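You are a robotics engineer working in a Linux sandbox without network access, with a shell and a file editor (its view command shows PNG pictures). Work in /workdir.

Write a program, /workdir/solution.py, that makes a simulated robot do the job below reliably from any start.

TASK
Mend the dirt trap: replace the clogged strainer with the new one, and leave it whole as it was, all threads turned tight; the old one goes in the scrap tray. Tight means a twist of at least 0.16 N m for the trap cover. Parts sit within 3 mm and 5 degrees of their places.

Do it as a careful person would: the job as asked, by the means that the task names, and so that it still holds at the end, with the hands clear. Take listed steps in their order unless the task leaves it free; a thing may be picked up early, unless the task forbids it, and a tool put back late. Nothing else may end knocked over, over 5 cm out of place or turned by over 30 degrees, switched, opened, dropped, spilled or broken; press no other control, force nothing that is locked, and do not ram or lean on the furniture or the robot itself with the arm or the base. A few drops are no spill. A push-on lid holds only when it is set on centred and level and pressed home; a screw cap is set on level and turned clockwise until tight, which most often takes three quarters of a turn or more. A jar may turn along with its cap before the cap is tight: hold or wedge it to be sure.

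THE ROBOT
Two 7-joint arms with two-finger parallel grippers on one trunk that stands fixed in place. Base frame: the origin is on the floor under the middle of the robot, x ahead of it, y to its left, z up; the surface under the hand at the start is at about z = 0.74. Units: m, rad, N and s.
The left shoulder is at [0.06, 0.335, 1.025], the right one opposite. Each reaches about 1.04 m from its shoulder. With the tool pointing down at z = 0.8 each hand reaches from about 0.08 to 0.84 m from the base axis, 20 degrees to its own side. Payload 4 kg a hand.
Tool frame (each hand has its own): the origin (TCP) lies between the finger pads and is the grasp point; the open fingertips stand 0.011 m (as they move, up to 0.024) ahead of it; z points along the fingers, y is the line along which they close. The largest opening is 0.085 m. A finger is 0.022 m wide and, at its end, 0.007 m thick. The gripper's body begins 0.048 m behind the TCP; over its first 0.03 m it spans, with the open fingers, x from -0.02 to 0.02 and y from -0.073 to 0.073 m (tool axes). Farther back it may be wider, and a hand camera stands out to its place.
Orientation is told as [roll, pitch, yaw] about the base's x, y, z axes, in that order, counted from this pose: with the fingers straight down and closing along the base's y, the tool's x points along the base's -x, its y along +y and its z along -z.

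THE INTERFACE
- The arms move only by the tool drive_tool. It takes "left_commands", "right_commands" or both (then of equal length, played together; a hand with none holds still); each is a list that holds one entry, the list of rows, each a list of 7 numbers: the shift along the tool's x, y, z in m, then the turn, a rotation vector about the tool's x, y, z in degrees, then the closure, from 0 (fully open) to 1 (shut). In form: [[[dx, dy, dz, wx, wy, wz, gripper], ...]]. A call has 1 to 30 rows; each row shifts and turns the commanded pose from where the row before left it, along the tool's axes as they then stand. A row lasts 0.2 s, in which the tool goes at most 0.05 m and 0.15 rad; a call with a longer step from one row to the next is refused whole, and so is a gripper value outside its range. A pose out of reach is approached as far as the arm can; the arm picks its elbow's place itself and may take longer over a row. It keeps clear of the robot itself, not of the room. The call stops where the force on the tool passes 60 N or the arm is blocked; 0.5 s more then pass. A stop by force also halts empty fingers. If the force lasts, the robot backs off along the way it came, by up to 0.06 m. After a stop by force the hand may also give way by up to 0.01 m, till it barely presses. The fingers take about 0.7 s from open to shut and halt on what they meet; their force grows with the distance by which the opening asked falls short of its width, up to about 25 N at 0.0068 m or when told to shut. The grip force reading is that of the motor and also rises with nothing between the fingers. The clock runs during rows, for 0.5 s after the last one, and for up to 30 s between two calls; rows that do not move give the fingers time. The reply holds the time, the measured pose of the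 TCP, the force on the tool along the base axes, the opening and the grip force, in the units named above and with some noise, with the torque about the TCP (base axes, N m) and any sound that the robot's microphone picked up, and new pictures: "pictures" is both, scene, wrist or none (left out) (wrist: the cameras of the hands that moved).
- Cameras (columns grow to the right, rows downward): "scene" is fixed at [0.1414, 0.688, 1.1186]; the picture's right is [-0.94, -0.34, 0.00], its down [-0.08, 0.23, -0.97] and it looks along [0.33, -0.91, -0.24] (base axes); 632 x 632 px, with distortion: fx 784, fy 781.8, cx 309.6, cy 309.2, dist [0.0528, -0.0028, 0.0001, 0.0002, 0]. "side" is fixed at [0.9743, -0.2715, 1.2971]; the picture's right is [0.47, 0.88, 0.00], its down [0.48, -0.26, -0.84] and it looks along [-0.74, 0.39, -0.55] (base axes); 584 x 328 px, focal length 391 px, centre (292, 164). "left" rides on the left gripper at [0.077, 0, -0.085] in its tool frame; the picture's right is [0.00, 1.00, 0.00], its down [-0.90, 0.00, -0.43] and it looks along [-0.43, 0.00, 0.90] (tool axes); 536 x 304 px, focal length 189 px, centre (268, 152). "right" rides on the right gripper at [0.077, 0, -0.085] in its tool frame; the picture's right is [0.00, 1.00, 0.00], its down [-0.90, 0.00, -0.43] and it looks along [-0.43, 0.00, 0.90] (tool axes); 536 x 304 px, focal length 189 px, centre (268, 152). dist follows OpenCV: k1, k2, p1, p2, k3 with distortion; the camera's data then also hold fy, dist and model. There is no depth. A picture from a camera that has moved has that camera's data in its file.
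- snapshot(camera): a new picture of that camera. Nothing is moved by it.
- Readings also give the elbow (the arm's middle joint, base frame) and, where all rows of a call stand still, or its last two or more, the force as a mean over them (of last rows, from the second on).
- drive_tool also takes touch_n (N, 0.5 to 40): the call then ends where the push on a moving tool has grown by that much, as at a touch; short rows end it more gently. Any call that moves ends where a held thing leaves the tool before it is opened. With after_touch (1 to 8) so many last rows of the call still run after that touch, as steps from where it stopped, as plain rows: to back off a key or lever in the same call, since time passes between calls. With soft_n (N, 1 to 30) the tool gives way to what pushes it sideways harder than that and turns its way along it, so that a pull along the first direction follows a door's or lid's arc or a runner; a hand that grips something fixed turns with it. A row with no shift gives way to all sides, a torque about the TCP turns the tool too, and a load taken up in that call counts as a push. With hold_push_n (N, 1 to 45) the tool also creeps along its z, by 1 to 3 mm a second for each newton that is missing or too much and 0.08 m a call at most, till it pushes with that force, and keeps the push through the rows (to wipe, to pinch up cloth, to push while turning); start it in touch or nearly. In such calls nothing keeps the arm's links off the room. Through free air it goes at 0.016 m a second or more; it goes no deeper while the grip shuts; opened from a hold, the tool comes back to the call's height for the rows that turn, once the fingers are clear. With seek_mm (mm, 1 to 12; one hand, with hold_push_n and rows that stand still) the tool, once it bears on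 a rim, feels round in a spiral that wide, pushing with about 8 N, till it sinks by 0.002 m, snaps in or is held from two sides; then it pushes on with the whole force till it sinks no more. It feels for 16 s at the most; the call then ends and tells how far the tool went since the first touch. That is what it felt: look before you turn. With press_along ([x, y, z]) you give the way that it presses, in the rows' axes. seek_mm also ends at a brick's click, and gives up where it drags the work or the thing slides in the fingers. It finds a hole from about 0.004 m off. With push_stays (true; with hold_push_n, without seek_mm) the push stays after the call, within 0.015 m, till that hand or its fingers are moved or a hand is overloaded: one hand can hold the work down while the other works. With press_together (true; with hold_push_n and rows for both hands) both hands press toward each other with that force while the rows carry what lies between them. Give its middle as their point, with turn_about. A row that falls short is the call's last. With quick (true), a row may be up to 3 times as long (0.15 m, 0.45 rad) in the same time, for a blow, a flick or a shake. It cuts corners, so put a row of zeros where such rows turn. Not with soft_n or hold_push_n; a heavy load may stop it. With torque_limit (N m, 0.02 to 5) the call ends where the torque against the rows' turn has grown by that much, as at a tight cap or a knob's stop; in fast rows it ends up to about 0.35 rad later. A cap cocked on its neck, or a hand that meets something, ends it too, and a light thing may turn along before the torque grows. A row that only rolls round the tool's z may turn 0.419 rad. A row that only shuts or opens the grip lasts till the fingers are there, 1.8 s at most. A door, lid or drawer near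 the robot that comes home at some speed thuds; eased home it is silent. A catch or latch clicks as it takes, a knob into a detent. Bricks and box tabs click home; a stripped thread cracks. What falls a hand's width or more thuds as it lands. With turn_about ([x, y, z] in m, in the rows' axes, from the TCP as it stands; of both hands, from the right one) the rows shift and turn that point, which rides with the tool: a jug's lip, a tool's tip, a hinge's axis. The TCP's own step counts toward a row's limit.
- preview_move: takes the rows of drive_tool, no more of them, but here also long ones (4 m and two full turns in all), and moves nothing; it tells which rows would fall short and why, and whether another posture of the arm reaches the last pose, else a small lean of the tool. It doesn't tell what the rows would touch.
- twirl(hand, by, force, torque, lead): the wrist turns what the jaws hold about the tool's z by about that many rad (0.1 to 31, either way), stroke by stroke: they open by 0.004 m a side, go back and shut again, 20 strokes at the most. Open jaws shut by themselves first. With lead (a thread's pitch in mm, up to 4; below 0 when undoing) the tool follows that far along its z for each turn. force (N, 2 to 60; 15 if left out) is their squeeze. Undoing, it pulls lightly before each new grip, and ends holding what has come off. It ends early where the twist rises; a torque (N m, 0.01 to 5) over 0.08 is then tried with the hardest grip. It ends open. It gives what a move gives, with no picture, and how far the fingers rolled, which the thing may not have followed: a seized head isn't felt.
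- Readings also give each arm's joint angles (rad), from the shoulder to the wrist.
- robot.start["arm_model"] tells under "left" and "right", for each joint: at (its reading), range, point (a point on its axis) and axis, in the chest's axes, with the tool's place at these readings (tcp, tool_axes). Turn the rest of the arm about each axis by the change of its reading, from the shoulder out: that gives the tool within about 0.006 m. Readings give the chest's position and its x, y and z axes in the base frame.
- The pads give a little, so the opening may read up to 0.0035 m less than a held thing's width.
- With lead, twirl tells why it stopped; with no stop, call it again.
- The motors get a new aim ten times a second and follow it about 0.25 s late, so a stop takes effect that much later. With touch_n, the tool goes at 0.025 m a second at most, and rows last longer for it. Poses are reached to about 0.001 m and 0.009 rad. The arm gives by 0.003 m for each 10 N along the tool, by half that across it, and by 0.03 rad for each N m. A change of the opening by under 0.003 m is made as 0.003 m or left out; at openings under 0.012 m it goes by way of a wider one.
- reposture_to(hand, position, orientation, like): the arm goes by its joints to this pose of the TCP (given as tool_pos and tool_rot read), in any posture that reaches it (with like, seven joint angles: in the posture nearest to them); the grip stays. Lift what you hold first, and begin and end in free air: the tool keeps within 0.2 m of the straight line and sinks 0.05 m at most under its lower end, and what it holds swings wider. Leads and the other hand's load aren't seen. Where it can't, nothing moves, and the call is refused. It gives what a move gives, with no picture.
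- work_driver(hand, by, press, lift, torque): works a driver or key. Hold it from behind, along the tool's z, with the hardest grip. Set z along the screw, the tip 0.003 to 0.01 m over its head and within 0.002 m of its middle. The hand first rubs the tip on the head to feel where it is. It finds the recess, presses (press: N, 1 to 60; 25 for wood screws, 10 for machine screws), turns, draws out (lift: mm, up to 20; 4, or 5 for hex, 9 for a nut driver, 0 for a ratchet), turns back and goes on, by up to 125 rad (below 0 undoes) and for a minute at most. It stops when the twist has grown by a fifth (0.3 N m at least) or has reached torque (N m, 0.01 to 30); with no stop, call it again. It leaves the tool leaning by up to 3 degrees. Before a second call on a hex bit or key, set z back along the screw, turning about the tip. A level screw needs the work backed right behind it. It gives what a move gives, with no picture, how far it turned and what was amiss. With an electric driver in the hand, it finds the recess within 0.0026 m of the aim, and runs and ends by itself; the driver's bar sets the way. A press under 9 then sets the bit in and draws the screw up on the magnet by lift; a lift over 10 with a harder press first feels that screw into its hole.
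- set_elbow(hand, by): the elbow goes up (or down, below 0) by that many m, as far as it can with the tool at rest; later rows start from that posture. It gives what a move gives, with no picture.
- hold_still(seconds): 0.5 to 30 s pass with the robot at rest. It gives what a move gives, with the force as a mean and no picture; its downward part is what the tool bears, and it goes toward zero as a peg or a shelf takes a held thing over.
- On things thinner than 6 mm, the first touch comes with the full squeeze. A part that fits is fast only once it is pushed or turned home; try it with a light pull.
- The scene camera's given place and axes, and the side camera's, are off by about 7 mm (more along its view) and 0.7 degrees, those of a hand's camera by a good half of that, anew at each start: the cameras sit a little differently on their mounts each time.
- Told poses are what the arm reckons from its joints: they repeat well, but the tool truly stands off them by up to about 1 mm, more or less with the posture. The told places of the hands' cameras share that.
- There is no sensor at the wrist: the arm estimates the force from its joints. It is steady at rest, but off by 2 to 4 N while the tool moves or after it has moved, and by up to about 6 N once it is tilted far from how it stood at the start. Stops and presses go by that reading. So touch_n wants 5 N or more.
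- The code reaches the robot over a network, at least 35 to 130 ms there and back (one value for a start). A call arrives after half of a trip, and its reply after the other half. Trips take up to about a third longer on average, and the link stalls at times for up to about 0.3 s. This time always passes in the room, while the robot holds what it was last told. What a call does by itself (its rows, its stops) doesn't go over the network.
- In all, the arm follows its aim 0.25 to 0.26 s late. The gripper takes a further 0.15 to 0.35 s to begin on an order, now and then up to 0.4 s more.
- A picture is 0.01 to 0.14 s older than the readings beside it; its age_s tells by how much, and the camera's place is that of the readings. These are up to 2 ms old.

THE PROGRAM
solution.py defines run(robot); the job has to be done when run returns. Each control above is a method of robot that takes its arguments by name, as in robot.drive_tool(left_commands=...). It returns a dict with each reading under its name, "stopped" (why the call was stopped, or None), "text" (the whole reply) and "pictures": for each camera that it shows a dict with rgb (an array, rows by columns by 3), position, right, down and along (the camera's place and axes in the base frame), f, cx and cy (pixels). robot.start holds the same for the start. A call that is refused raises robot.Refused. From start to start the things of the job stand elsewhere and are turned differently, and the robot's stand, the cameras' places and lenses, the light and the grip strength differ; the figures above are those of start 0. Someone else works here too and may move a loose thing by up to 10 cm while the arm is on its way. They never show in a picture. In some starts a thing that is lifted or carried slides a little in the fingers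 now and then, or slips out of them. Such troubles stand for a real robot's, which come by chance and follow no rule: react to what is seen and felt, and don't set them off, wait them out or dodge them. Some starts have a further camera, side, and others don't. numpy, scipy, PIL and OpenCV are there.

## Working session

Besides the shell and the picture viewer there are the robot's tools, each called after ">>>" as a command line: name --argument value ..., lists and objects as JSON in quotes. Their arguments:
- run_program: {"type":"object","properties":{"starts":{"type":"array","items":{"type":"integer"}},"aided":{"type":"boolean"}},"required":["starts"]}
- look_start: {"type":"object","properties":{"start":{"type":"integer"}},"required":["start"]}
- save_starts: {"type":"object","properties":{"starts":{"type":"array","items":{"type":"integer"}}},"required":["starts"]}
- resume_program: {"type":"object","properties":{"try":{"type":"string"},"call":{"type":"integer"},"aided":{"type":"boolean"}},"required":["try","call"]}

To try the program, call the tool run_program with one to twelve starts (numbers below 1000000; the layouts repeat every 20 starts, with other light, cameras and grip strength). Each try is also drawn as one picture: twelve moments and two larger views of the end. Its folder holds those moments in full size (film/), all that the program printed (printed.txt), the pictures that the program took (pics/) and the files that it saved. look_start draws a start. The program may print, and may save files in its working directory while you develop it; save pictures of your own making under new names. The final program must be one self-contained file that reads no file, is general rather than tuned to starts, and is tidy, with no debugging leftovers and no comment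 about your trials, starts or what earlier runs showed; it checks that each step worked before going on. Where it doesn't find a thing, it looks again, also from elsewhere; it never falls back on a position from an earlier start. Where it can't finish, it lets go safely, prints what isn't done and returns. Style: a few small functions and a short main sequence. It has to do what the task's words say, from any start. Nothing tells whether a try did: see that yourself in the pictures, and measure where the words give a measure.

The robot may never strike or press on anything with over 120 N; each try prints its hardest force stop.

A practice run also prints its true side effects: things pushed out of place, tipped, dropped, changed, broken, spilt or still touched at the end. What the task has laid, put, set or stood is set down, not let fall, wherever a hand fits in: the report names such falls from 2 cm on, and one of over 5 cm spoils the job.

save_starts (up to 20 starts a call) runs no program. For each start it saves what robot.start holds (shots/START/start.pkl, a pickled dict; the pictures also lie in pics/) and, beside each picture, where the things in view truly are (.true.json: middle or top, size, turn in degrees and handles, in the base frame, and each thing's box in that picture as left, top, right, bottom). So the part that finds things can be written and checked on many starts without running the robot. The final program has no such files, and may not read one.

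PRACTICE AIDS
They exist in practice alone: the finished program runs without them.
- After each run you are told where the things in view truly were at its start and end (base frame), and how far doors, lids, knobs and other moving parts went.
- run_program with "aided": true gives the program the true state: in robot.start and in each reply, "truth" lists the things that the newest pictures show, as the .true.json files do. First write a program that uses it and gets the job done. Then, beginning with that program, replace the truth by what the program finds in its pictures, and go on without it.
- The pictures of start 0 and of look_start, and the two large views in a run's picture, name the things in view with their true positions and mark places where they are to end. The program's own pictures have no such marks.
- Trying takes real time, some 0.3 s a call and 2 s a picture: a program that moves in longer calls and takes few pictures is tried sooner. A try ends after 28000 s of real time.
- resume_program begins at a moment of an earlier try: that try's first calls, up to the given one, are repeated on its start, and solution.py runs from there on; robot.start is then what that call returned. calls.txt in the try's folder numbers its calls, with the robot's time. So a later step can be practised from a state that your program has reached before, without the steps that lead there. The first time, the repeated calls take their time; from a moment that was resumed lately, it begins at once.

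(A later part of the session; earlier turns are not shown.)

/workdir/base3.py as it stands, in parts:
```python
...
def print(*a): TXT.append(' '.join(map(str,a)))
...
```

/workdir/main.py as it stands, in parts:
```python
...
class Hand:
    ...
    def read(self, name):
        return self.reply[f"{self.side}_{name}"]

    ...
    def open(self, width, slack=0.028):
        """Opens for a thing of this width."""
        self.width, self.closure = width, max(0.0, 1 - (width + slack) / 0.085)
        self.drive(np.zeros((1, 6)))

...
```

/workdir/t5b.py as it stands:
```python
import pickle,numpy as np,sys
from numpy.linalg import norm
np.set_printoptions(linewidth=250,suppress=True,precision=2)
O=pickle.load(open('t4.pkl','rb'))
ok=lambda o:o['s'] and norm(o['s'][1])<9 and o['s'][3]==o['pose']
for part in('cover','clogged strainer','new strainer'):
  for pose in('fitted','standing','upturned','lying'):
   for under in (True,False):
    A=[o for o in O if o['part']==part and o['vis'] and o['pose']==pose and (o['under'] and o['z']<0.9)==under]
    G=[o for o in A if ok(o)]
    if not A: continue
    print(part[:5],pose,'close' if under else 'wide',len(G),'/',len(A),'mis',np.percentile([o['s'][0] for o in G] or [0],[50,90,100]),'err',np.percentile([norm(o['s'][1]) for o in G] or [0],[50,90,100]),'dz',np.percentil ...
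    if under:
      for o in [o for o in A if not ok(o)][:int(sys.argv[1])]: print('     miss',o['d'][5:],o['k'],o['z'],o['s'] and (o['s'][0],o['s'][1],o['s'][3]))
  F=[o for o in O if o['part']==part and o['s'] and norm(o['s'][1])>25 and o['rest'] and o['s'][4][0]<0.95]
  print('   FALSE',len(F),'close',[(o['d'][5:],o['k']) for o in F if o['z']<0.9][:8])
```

```bash
cd /workdir && for spec in "0.85,1,1.15,0,0" "1.15,1,0.85,0,0" "1.3,1.3,1.3,0,0" "0.7,0.7,0.7,0.7,3"; do cat main.py > m_syn.py; cat >> m_syn.py <<E
_b = balanced
_r = np.random.default_rng(0)
def balanced(rgb):
    *g, blur, noise = ($spec)
    x = rgb.astype(np.float32) * np.float32(g)
    if blur: x = cv2.GaussianBlur(x, (0, 0), blur)
    return _b((x + noise * _r.standard_normal(x.shape)).clip(0, 255).astype(np.uint8))
E
echo "== $spec"; OMP_NUM_THREADS=1 python t10.py m_syn 033 027 && python t5b.py 2 | grep -v wide | cut -c1-130; done; rm m_syn.py
```

```text
== 0.85,1,1.15,0,0
cover fitted close 120 / 120 mis [0.28 0.35 0.4 ] err [0.14 0.38 0.93] dz [-1.2 -0.1  1.4]
cover standing close 77 / 77 mis [0.25 0.31 0.38] err [0.55 1.05 1.95] dz [0. 0. 0.]
cover upturned close 1 / 1 mis [0.44 0.44 0.44] err [1.64 1.64 1.64] dz [0. 0. 0.]
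cover lying close 3 / 3 mis [0.26 0.27 0.27] err [0.41 0.43 0.44] dz [10. 10. 10.]
   FALSE 0 close []
clogg fitted close 24 / 24 mis [0.34 0.47 0.58] err [0.21 0.67 1.57] dz [-1.    0.95  1.4 ]
clogg standing close 24 / 24 mis [0.38 0.6  0.69] err [2.16 2.63 2.97] dz [-4. -4. -4.]
   FALSE 2 close []
new s fitted close 24 / 24 mis [0.3  0.45 0.56] err [0.89 1.33 1.52] dz [-1.4 -0.1  2.2]
new s standing close 51 / 51 mis [0.42 0.59 0.96] err [0.67 1.21 1.71] dz [0. 0. 0.]
new s lying close 2 / 2 mis [0.39 0.45 0.46] err [0.93 1.14 1.19] dz [0.  1.5 3. ]
   FALSE 7 close [('027_start103', 14), ('027_start103', 152), ('027_start103', 154), ('027_start103', 168), ('027_start106', 170)
== 1.15,1,0.85,0,0
cover fitted close 120 / 120 mis [0.28 0.34 0.4 ] err [0.15 0.41 0.9 ] dz [-1.2 -0.1  1.4]
cover standing close 77 / 77 mis [0.25 0.31 0.39] err [0.56 1.09 2.  ] dz [0. 0. 0.]
cover upturned close 1 / 1 mis [0.44 0.44 0.44] err [1.64 1.64 1.64] dz [0. 0. 0.]
cover lying close 3 / 3 mis [0.26 0.28 0.28] err [0.37 0.41 0.41] dz [10. 10. 10.]
   FALSE 0 close []
clogg fitted close 24 / 24 mis [0.35 0.47 0.58] err [0.22 0.66 1.57] dz [-1.    0.85  1.4 ]
clogg standing close 24 / 24 mis [0.38 0.6  0.68] err [2.17 2.63 2.97] dz [-4. -4. -4.]
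   FALSE 2 close []
new s fitted close 24 / 24 mis [0.29 0.43 0.56] err [0.89 1.33 1.52] dz [-1.4 -0.1  2.2]
new s standing close 51 / 51 mis [0.41 0.6  0.96] err [0.7  1.2  1.72] dz [0. 0. 0.]
new s lying close 2 / 2 mis [0.38 0.44 0.45] err [0.9  1.1  1.15] dz [0.  1.5 3. ]
   FALSE 10 close [('027_start103', 14), ('027_start103', 152), ('027_start103', 154), ('027_start103', 161), ('027_start103', 168
== 1.3,1.3,1.3,0,0
cover fitted close 120 / 120 mis [0.28 0.35 0.4 ] err [0.15 0.4  0.92] dz [-1.2  0.   1.3]
cover standing close 77 / 77 mis [0.25 0.31 0.38] err [0.56 1.06 1.98] dz [0. 0. 0.]
cover upturned close 1 / 1 mis [0.44 0.44 0.44] err [1.65 1.65 1.65] dz [0. 0. 0.]
cover lying close 3 / 3 mis [0.26 0.28 0.28] err [0.41 0.43 0.44] dz [10. 10. 10.]
   FALSE 0 close []
clogg fitted close 24 / 24 mis [0.35 0.47 0.62] err [0.2  0.65 1.58] dz [-0.9  0.9  1.4]
clogg standing close 24 / 24 mis [0.38 0.6  0.69] err [2.16 2.63 2.97] dz [-4. -4. -4.]
   FALSE 3 close []
new s fitted close 24 / 24 mis [0.29 0.43 0.56] err [0.89 1.34 1.52] dz [-1.4 -0.1  2.1]
new s standing close 51 / 51 mis [0.43 0.58 0.89] err [0.69 1.21 1.74] dz [0. 0. 0.]
new s lying close 2 / 2 mis [0.36 0.44 0.46] err [0.87 1.12 1.18] dz [0.  1.5 3. ]
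   FALSE 9 close [('027_start103', 152), ('027_start103', 154), ('027_start103', 161), ('027_start103', 168), ('027_start106', 170
== 0.7,0.7,0.7,0.7,3
cover fitted close 120 / 120 mis [0.31 0.38 0.44] err [0.18 0.42 1.03] dz [-1.1 -0.1  1.3]
cover standing close 77 / 77 mis [0.27 0.35 0.42] err [0.58 1.08 2.08] dz [0. 0. 0.]
cover upturned close 1 / 1 mis [0.45 0.45 0.45] err [1.7 1.7 1.7] dz [0. 0. 0.]
cover lying close 3 / 3 mis [0.27 0.29 0.3 ] err [0.54 0.64 0.66] dz [10. 10. 10.]
   FALSE 0 close []
clogg fitted close 24 / 24 mis [0.4  0.53 0.63] err [0.33 0.59 1.65] dz [-1.3  0.7  1.4]
clogg standing close 24 / 24 mis [0.46 0.65 0.76] err [2.13 2.57 2.92] dz [-4. -4. -4.]
   FALSE 5 close []
new s fitted close 24 / 24 mis [0.36 0.51 0.66] err [0.88 1.36 1.56] dz [-1.5 -0.3  2. ]
new s standing close 50 / 51 mis [0.51 0.66 0.77] err [0.67 1.12 1.66] dz [0. 0. 0.]
     miss 027_start35 106 0.8727 None
new s lying close 2 / 2 mis [0.4 0.4 0.4] err [0.92 1.17 1.23] dz [0.  1.5 3. ]
   FALSE 10 close [('027_start103', 76), ('027_start103', 168), ('027_start124', 121), ('027_start124', 131), ('027_start126', 119
```

```bash
cd /workdir && cp main.py solution.py && grep -n -i "truth\|pickle\|open(\"\|debug\|trial\|start [0-9]" solution.py; sed -n 1,112p solution.py; python -c "import solution"
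```

```text
"""Mend the dirt trap: cover off, clogged strainer to the scrap tray, new strainer in, cover on tight.

One arm does the job, guided by its hand camera. Lengths are in m, angles in rad, places in the base frame.
"""
from collections import namedtuple

import cv2
import numpy as np
from numpy.linalg import norm
from scipy.ndimage import map_coordinates
from scipy.optimize import least_squares
from scipy.spatial import KDTree
from scipy.spatial.transform import Rotation

BENCH, BENCH_COLOUR = 0.74, np.float32([0.87, 1, 0.885])
LOW, HIGH = BENCH + 0.122, BENCH + 0.22  # heights for carrying and close looks, and for wide looks
SHUT = BENCH + 0.05  # foot of the cover when it is screwed home
PITCH = 0.002  # of the cover's thread
TWIST = 0.25  # N m, with a margin over the 0.16 that counts as tight
PINCH = 0.011  # from the TCP to the part of the pads that grips
LEVELS = BENCH + np.array([0, 0.03, 0.056])  # a place is bare where the bench shows through all of these
TRIES = 20

CIRCLE = np.array([[np.cos(a), np.sin(a)] for a in np.radians(range(0, 360, 5))])
GRID = np.mgrid[-0.4:0.4:0.004, -0.4:0.4:0.004].reshape(2, -1).T


def rings(*sizes):
    """Points on level circles, each given by its radius and height."""
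    return np.vstack([np.c_[radius * CIRCLE, np.full(len(CIRCLE), z)] for radius, z in sizes])


# grip: where the pads go, over its foot; seat: where its foot rests in the trap; body: its outline about its middle
Part = namedtuple("Part", "name colour radius height grip seat body")
COVER = Part("cover", "blue", 0.025, 0.044, 0.021, BENCH + 0.056,
             rings((0.0246, -0.022), (0.0246, 0.019), (0.0216, 0.022)))
OLD = Part("clogged strainer", "brown", 0.015, 0.056, 0.047, BENCH + 0.03, rings((0.014, -0.027), (0.014, 0.027)))
NEW = OLD._replace(name="new strainer", colour="silver", body=rings((0.0115, -0.027), (0.0115, 0.027)))
BORE = rings((0.0122, 0.0273))

# pose: "fitted" in the trap, "standing", "upturned" or "lying"; axis: the heading of a lying part
Sighting = namedtuple("Sighting", "misfit xy foot pose axis")


class Stuck(Exception):
    """The job cannot go on."""


class Mishap(Exception):
    """A part was missed or lost, so it has to be looked for again."""


def wrap(angle, period=2 * np.pi):
    return (angle + period / 2) % period - period / 2


def way(heading):
    return np.array([np.cos(heading), np.sin(heading)]).T


def height(part, seen):
    return 2 * part.radius if seen.pose == "lying" else part.height


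# ---------------------------------------------------------------- seeing

def balanced(rgb):
    """A picture without the camera's colour cast, scaled so that the green bench has a brightness of 1."""
    rgb = cv2.GaussianBlur(rgb.astype(np.float32) + 1, (0, 0), 0.6)
    red, green, blue = cv2.split(rgb)
    bench = (abs(green / np.sqrt(red * blue) - 1.15) < 0.07) & (green > 70)
    return rgb * BENCH_COLOUR / np.median(rgb[bench] if bench.any() else rgb[0], axis=0)


def outlines(mask):
    """The outer contours of a mask's blobs, largest first."""
    mask = cv2.morphologyEx(mask.astype(np.uint8), cv2.MORPH_OPEN, np.ones((3, 3)))
    contours = cv2.findContours(mask, cv2.RETR_LIST, cv2.CHAIN_APPROX_NONE)[0]
    return sorted((c[:, 0] for c in contours if cv2.contourArea(c, True) < -40), key=cv2.contourArea, reverse=True)


def extent(pixels):
    """How far an outline reaches in each direction of the picture."""
    return (pixels @ CIRCLE.T).max(axis=0)


class View:
    """A hand camera's picture, sorted into colours, with its geometry."""

    def __init__(self, picture, mount):
        self.picture, self.centre = picture, np.array([picture["cx"], picture["cy"]])
        self.remount(mount)
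        hue, sat, val = cv2.split(cv2.cvtColor(balanced(picture["rgb"]), cv2.COLOR_RGB2HSV))
        green = (hue > 70) & (hue < 185) & (sat > 0.06) & (val > 0.5)
        bench = np.zeros(green.shape, np.uint8)
        for blob in outlines(green)[:1]:
            cv2.fillConvexPoly(bench, cv2.convexHull(blob), 1)
        self.masks = dict(green=green, bench=bench, black=val < 0.25, dark=val < 0.4, bright=val > 0.75,
                          blue=(abs(hue - 220) < 25) & (sat * val > 0.2),
                          red=(abs(hue - 178) > 170) & (sat > 0.25) & (val > 0.4),
                          brown=(abs(hue - 23) < 12) & (sat > 0.25),
                          silver=~green & (sat < 0.2) & (val > 0.65))

    def remount(self, mount):
        """Corrects the camera's told place by a shift and a turn in its own axes."""
        axes = np.array([self.picture[name] for name in ("right", "down", "along")]).T
        self.eye = self.picture["position"] + axes @ mount[:3]
        self.axes = axes @ Rotation.from_rotvec(mount[3:6]).as_matrix()
        return self

    def pixels(self, points):
        seen = (points - self.eye) @ self.axes
```

>>> run_program --starts '[212,213,214,215,216,217,218,219,220,221,222,223]' --aided false

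```text
start 212: the program ran to its end; ended at 341 s after 171 calls; force stops 0; side effects: none; picture: runs/034_start212/film.png
truly, at the start (base frame, m): new strainer middle [0.372, 0.182, 0.768], turned 41.0 degrees; trap cover middle [0.42, 0.01, 0.812], turned -180.0 degrees; trap scrap top [0.575, 0.05, 0.744], turned -180.0 degrees; scrap tray middle [0.575, 0.05, 0.754], turned -180.0 degrees
truly, at the end (base frame, m): new strainer middle [0.421, 0.011, 0.798], turned 44.0 degrees; trap cover middle [0.42, 0.01, 0.812], turned -130.0 degrees; clogged strainer middle [0.575, 0.05, 0.772], turned -179.0 degrees; trap scrap top [0.575, 0.05, 0.744], turned -180.0 degrees; scrap tray middle [0.575, 0.05, 0.754], turned -180.0 degrees
Trying again: the new strainer has moved.
The dirt trap is mended.

start 213: the program ran to its end; ended at 323 s after 157 calls; force stops 0; side effects: none; picture: runs/034_start213/film.png
truly, at the start (base frame, m): new strainer middle [0.324, -0.012, 0.768], turned 73.0 degrees; trap cover middle [0.47, -0.14, 0.812], turned -180.0 degrees; trap scrap top [0.625, -0.1, 0.744], turned -180.0 degrees; scrap tray middle [0.625, -0.1, 0.754], turned -180.0 degrees
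truly, at the end (base frame, m): new strainer middle [0.471, -0.14, 0.798], turned 72.0 degrees; trap cover middle [0.47, -0.14, 0.812], turned -134.0 degrees; clogged strainer middle [0.626, -0.1, 0.772], turned -180.0 degrees; trap scrap top [0.625, -0.1, 0.744], turned -180.0 degrees; scrap tray middle [0.625, -0.1, 0.754], turned -180.0 degrees
The dirt trap is mended.

start 214: the program ran to its end; ended at 335 s after 167 calls; force stops 0; side effects: none; picture: runs/034_start214/film.png
truly, at the start (base frame, m): new strainer middle [0.412, 0.055, 0.768], turned -87.0 degrees; trap cover middle [0.52, -0.04, 0.812], turned -180.0 degrees; trap scrap top [0.675, 0.0, 0.744], turned -180.0 degrees
truly, at the end (base frame, m): new strainer middle [0.52, -0.039, 0.798], turned -88.0 degrees; trap cover middle [0.52, -0.04, 0.812], turned -153.0 degrees; clogged strainer middle [0.675, -0.002, 0.772], turned 180.0 degrees; trap scrap top [0.675, 0.0, 0.744], turned -180.0 degrees; scrap tray middle [0.675, 0.0, 0.754], turned -180.0 degrees
Trying again: the cover is not in the fingers.
Trying again: the new strainer has moved.
The dirt trap is mended.

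start 215: the program ran to its end; ended at 329 s after 157 calls; force stops 0; side effects: none; picture: runs/034_start215/film.png
truly, at the start (base frame, m): new strainer middle [0.35, -0.077, 0.768], turned -158.0 degrees; trap cover middle [0.47, -0.09, 0.812], turned -180.0 degrees; trap scrap top [0.625, -0.05, 0.744], turned -180.0 degrees; scrap tray middle [0.625, -0.05, 0.754], turned -180.0 degrees
truly, at the end (base frame, m): new strainer middle [0.47, -0.089, 0.798], turned -157.0 degrees; trap cover middle [0.47, -0.09, 0.812], turned -131.0 degrees; clogged strainer middle [0.623, -0.049, 0.772], turned -180.0 degrees; trap scrap top [0.625, -0.05, 0.744], turned -180.0 degrees; scrap tray middle [0.625, -0.05, 0.754], turned -180.0 degrees
The dirt trap is mended.

start 216: the program ran to its end; ended at 329 s after 159 calls; force stops 0; side effects: none; picture: runs/034_start216/film.png
truly, at the start (base frame, m): new strainer middle [0.459, -0.198, 0.768], turned 162.0 degrees; trap cover middle [0.47, -0.09, 0.812], turned 180.0 degrees; trap scrap top [0.625, -0.05, 0.744], turned -180.0 degrees; scrap tray middle [0.625, -0.05, 0.754], turned -180.0 degrees
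truly, at the end (base frame, m): new strainer middle [0.47, -0.091, 0.798], turned 161.0 degrees; trap cover middle [0.47, -0.09, 0.812], turned -132.0 degrees; clogged strainer middle [0.625, -0.052, 0.772], turned 180.0 degrees; trap scrap top [0.625, -0.05, 0.744], turned 180.0 degrees; scrap tray middle [0.625, -0.05, 0.754], turned 180.0 degrees
The dirt trap is mended.

start 217: the program ran to its end; ended at 329 s after 161 calls; force stops 0; side effects: none; picture: runs/034_start217/film.png
truly, at the start (base frame, m): new strainer middle [0.303, -0.017, 0.768], turned 130.0 degrees; trap cover middle [0.47, 0.01, 0.812], turned -180.0 degrees; trap scrap top [0.625, 0.05, 0.744], turned -180.0 degrees; scrap tray middle [0.625, 0.05, 0.754], turned -180.0 degrees
truly, at the end (base frame, m): new strainer middle [0.47, 0.01, 0.798], turned 130.0 degrees; trap cover middle [0.47, 0.01, 0.812], turned -159.0 degrees; clogged strainer middle [0.623, 0.049, 0.772], turned -179.0 degrees; trap scrap top [0.625, 0.05, 0.744], turned -180.0 degrees; scrap tray middle [0.625, 0.05, 0.754], turned -180.0 degrees
The dirt trap is mended.

start 218: the program ran to its end; ended at 340 s after 165 calls; force stops 0; side effects: none; picture: runs/034_start218/film.png
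truly, at the start (base frame, m): new strainer middle [0.398, 0.111, 0.768], turned 68.0 degrees; trap cover middle [0.47, -0.04, 0.812], turned -180.0 degrees; trap scrap top [0.625, 0.0, 0.744], turned -180.0 degrees; scrap tray middle [0.625, 0.0, 0.754], turned -180.0 degrees
truly, at the end (base frame, m): new strainer middle [0.47, -0.039, 0.798], turned 67.0 degrees; trap cover middle [0.47, -0.04, 0.812], turned 22.0 degrees; clogged strainer middle [0.624, 0.004, 0.772], turned 180.0 degrees; trap scrap top [0.625, 0.0, 0.744], turned -180.0 degrees; scrap tray middle [0.625, 0.0, 0.754], turned -180.0 degrees
The dirt trap is mended.

start 219: the program ran to its end; ended at 334 s after 171 calls; force stops 0; side effects: none; picture: runs/034_start219/film.png
truly, at the start (base frame, m): new strainer middle [0.235, 0.049, 0.768], turned 89.0 degrees; trap cover middle [0.42, 0.01, 0.812], turned 180.0 degrees; trap scrap top [0.408, 0.137, 0.744], turned -45.0 degrees; scrap tray middle [0.408, 0.137, 0.754], turned -45.0 degrees; dial lid middle [0.82, -0.05, 0.746], turned 180.0 degrees
truly, at the end (base frame, m): new strainer middle [0.42, 0.009, 0.798], turned 85.0 degrees; trap cover middle [0.42, 0.01, 0.812], turned -125.0 degrees; clogged strainer middle [0.408, 0.136, 0.772], turned -179.0 degrees; trap scrap top [0.408, 0.137, 0.744], turned -45.0 degrees; scrap tray middle [0.408, 0.137, 0.754], turned -45.0 degrees
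Trying again: the new strainer has moved.
The dirt trap is mended.

start 220: the program ran to its end; ended at 404 s after 207 calls; force stops 0; side effects: none; picture: runs/034_start220/film.png
truly, at the start (base frame, m): new strainer middle [0.516, -0.064, 0.768], turned -67.0 degrees; trap cover middle [0.42, 0.01, 0.812], turned 180.0 degrees; trap scrap top [0.575, 0.05, 0.744], turned -180.0 degrees; scrap tray middle [0.575, 0.05, 0.754], turned -180.0 degrees
truly, at the end (base frame, m): new strainer middle [0.419, 0.01, 0.798], turned -68.0 degrees; trap cover middle [0.42, 0.01, 0.812], turned 65.0 degrees; clogged strainer middle [0.572, 0.048, 0.772], turned -178.0 degrees; trap scrap top [0.575, 0.05, 0.744], turned -180.0 degrees; scrap tray middle [0.575, 0.05, 0.754], turned -180.0 degrees
Trying again: the cover is not in the fingers.
The dirt trap is mended.

start 221: the program ran to its end; ended at 335 s after 169 calls; force stops 0; side effects: none; picture: runs/034_start221/film.png
truly, at the start (base frame, m): new strainer middle [0.364, -0.17, 0.768], turned 161.0 degrees; trap cover middle [0.47, -0.09, 0.812], turned -180.0 degrees; trap scrap top [0.625, -0.05, 0.744], turned -180.0 degrees; scrap tray middle [0.625, -0.05, 0.754], turned -180.0 degrees
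truly, at the end (base frame, m): new strainer middle [0.471, -0.09, 0.798], turned 163.0 degrees; trap cover middle [0.47, -0.09, 0.812], turned -130.0 degrees; clogged strainer middle [0.625, -0.051, 0.772], turned 180.0 degrees; trap scrap top [0.625, -0.05, 0.744], turned -180.0 degrees; scrap tray middle [0.625, -0.05, 0.754], turned -180.0 degrees
Trying again: the new strainer has moved.
The dirt trap is mended.

start 222: the program ran to its end; ended at 344 s after 162 calls; force stops 0; side effects: none; picture: runs/034_start222/film.png
truly, at the start (base frame, m): new strainer middle [0.392, 0.099, 0.768], turned 88.0 degrees; trap cover middle [0.42, 0.01, 0.812], turned -180.0 degrees; trap scrap top [0.278, 0.023, 0.744], turned 95.0 degrees; scrap tray middle [0.278, 0.023, 0.754], turned 95.0 degrees; dial lid middle [0.82, -0.05, 0.746], turned -180.0 degrees
truly, at the end (base frame, m): new strainer middle [0.421, 0.01, 0.798], turned 88.0 degrees; trap cover middle [0.42, 0.01, 0.812], turned -130.0 degrees; clogged strainer middle [0.277, 0.024, 0.772], turned -180.0 degrees; trap scrap top [0.278, 0.023, 0.744], turned 95.0 degrees; scrap tray middle [0.278, 0.023, 0.754], turned 95.0 degrees
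The dirt trap is mended.

start 223: the program ran to its end; ended at 329 s after 159 calls; force stops 0; side effects: none; picture: runs/034_start223/film.png
truly, at the start (base frame, m): new strainer middle [0.389, -0.03, 0.768], turned -1.0 degrees; trap cover middle [0.52, -0.09, 0.812], turned -180.0 degrees; trap scrap top [0.675, -0.05, 0.744], turned -180.0 degrees; scrap tray middle [0.675, -0.05, 0.754], turned -180.0 degrees
truly, at the end (base frame, m): new strainer middle [0.52, -0.089, 0.798], turned -1.0 degrees; trap cover middle [0.52, -0.09, 0.812], turned -132.0 degrees; clogged strainer middle [0.672, -0.048, 0.772], turned -180.0 degrees; trap scrap top [0.675, -0.05, 0.744], turned -180.0 degrees; scrap tray middle [0.675, -0.05, 0.754], turned -180.0 degrees
The dirt trap is mended.
```

```bash
cd /workdir && cmp main.py solution.py && echo same && wc -l solution.py && python -c "import ast;ast.parse(open('solution.py').read());print('ok')" && grep -n -i -E "truth|open\(|pickle|imwrite|\.save\(" solution.py; ls runs | tail -14; for s in 212 213 214 215 216 217 218 219 220 221 222 223; do echo "== $s"; cat runs/034_start$s/printed.txt; done
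```

```text
same
585 solution.py
ok
269:    def open(self, width, slack=0.028):
286:        self.open(self.width)
379:        hand.open(0.085)
383:            hand.open(2 * part.radius, slack=0.003)
384:            hand.open(0.085)
441:        hand.open(width)
455:        hand.open(2 * COVER.radius)
467:            hand.open(2 * COVER.radius)
511:        hand.open(2 * part.radius)
033_start48
033_start49
034_start212
034_start213
034_start214
034_start215
034_start216
034_start217
034_start218
034_start219
034_start220
034_start221
034_start222
034_start223
== 212
Trying again: the new strainer has moved.
The dirt trap is mended.
== 213
The dirt trap is mended.
== 214
Trying again: the cover is not in the fingers.
Trying again: the new strainer has moved.
The dirt trap is mended.
== 215
The dirt trap is mended.
== 216
The dirt trap is mended.
== 217
The dirt trap is mended.
== 218
The dirt trap is mended.
== 219
Trying again: the new strainer has moved.
The dirt trap is mended.
== 220
Trying again: the cover is not in the fingers.
The dirt trap is mended.
== 221
Trying again: the new strainer has moved.
The dirt trap is mended.
== 222
The dirt trap is mended.
== 223
The dirt trap is mended.
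```

View /workdir/runs/034_start220/film.png

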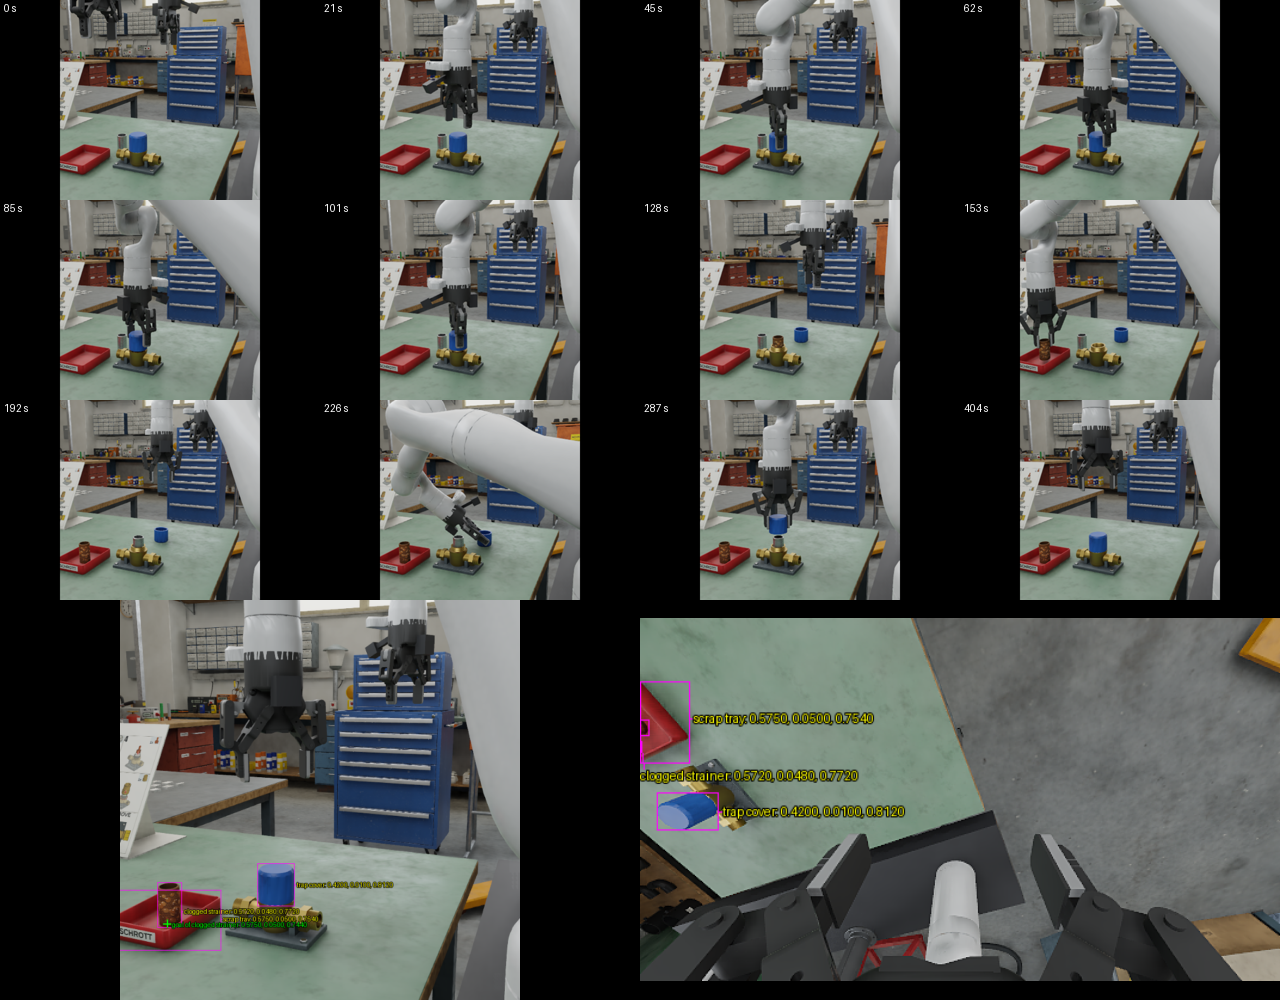

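View /workdir/runs/034_start214/film.png

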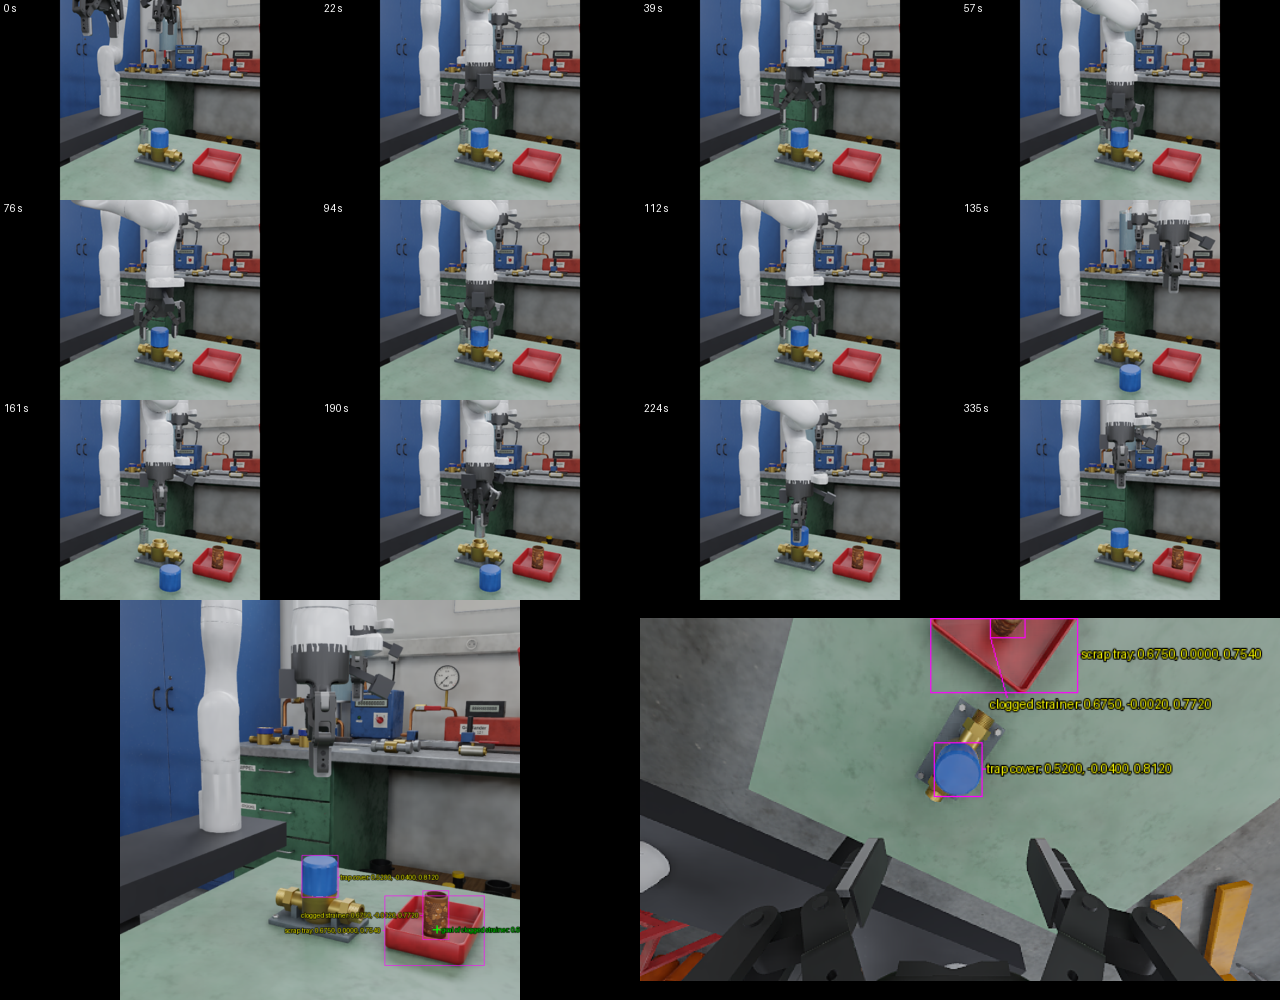

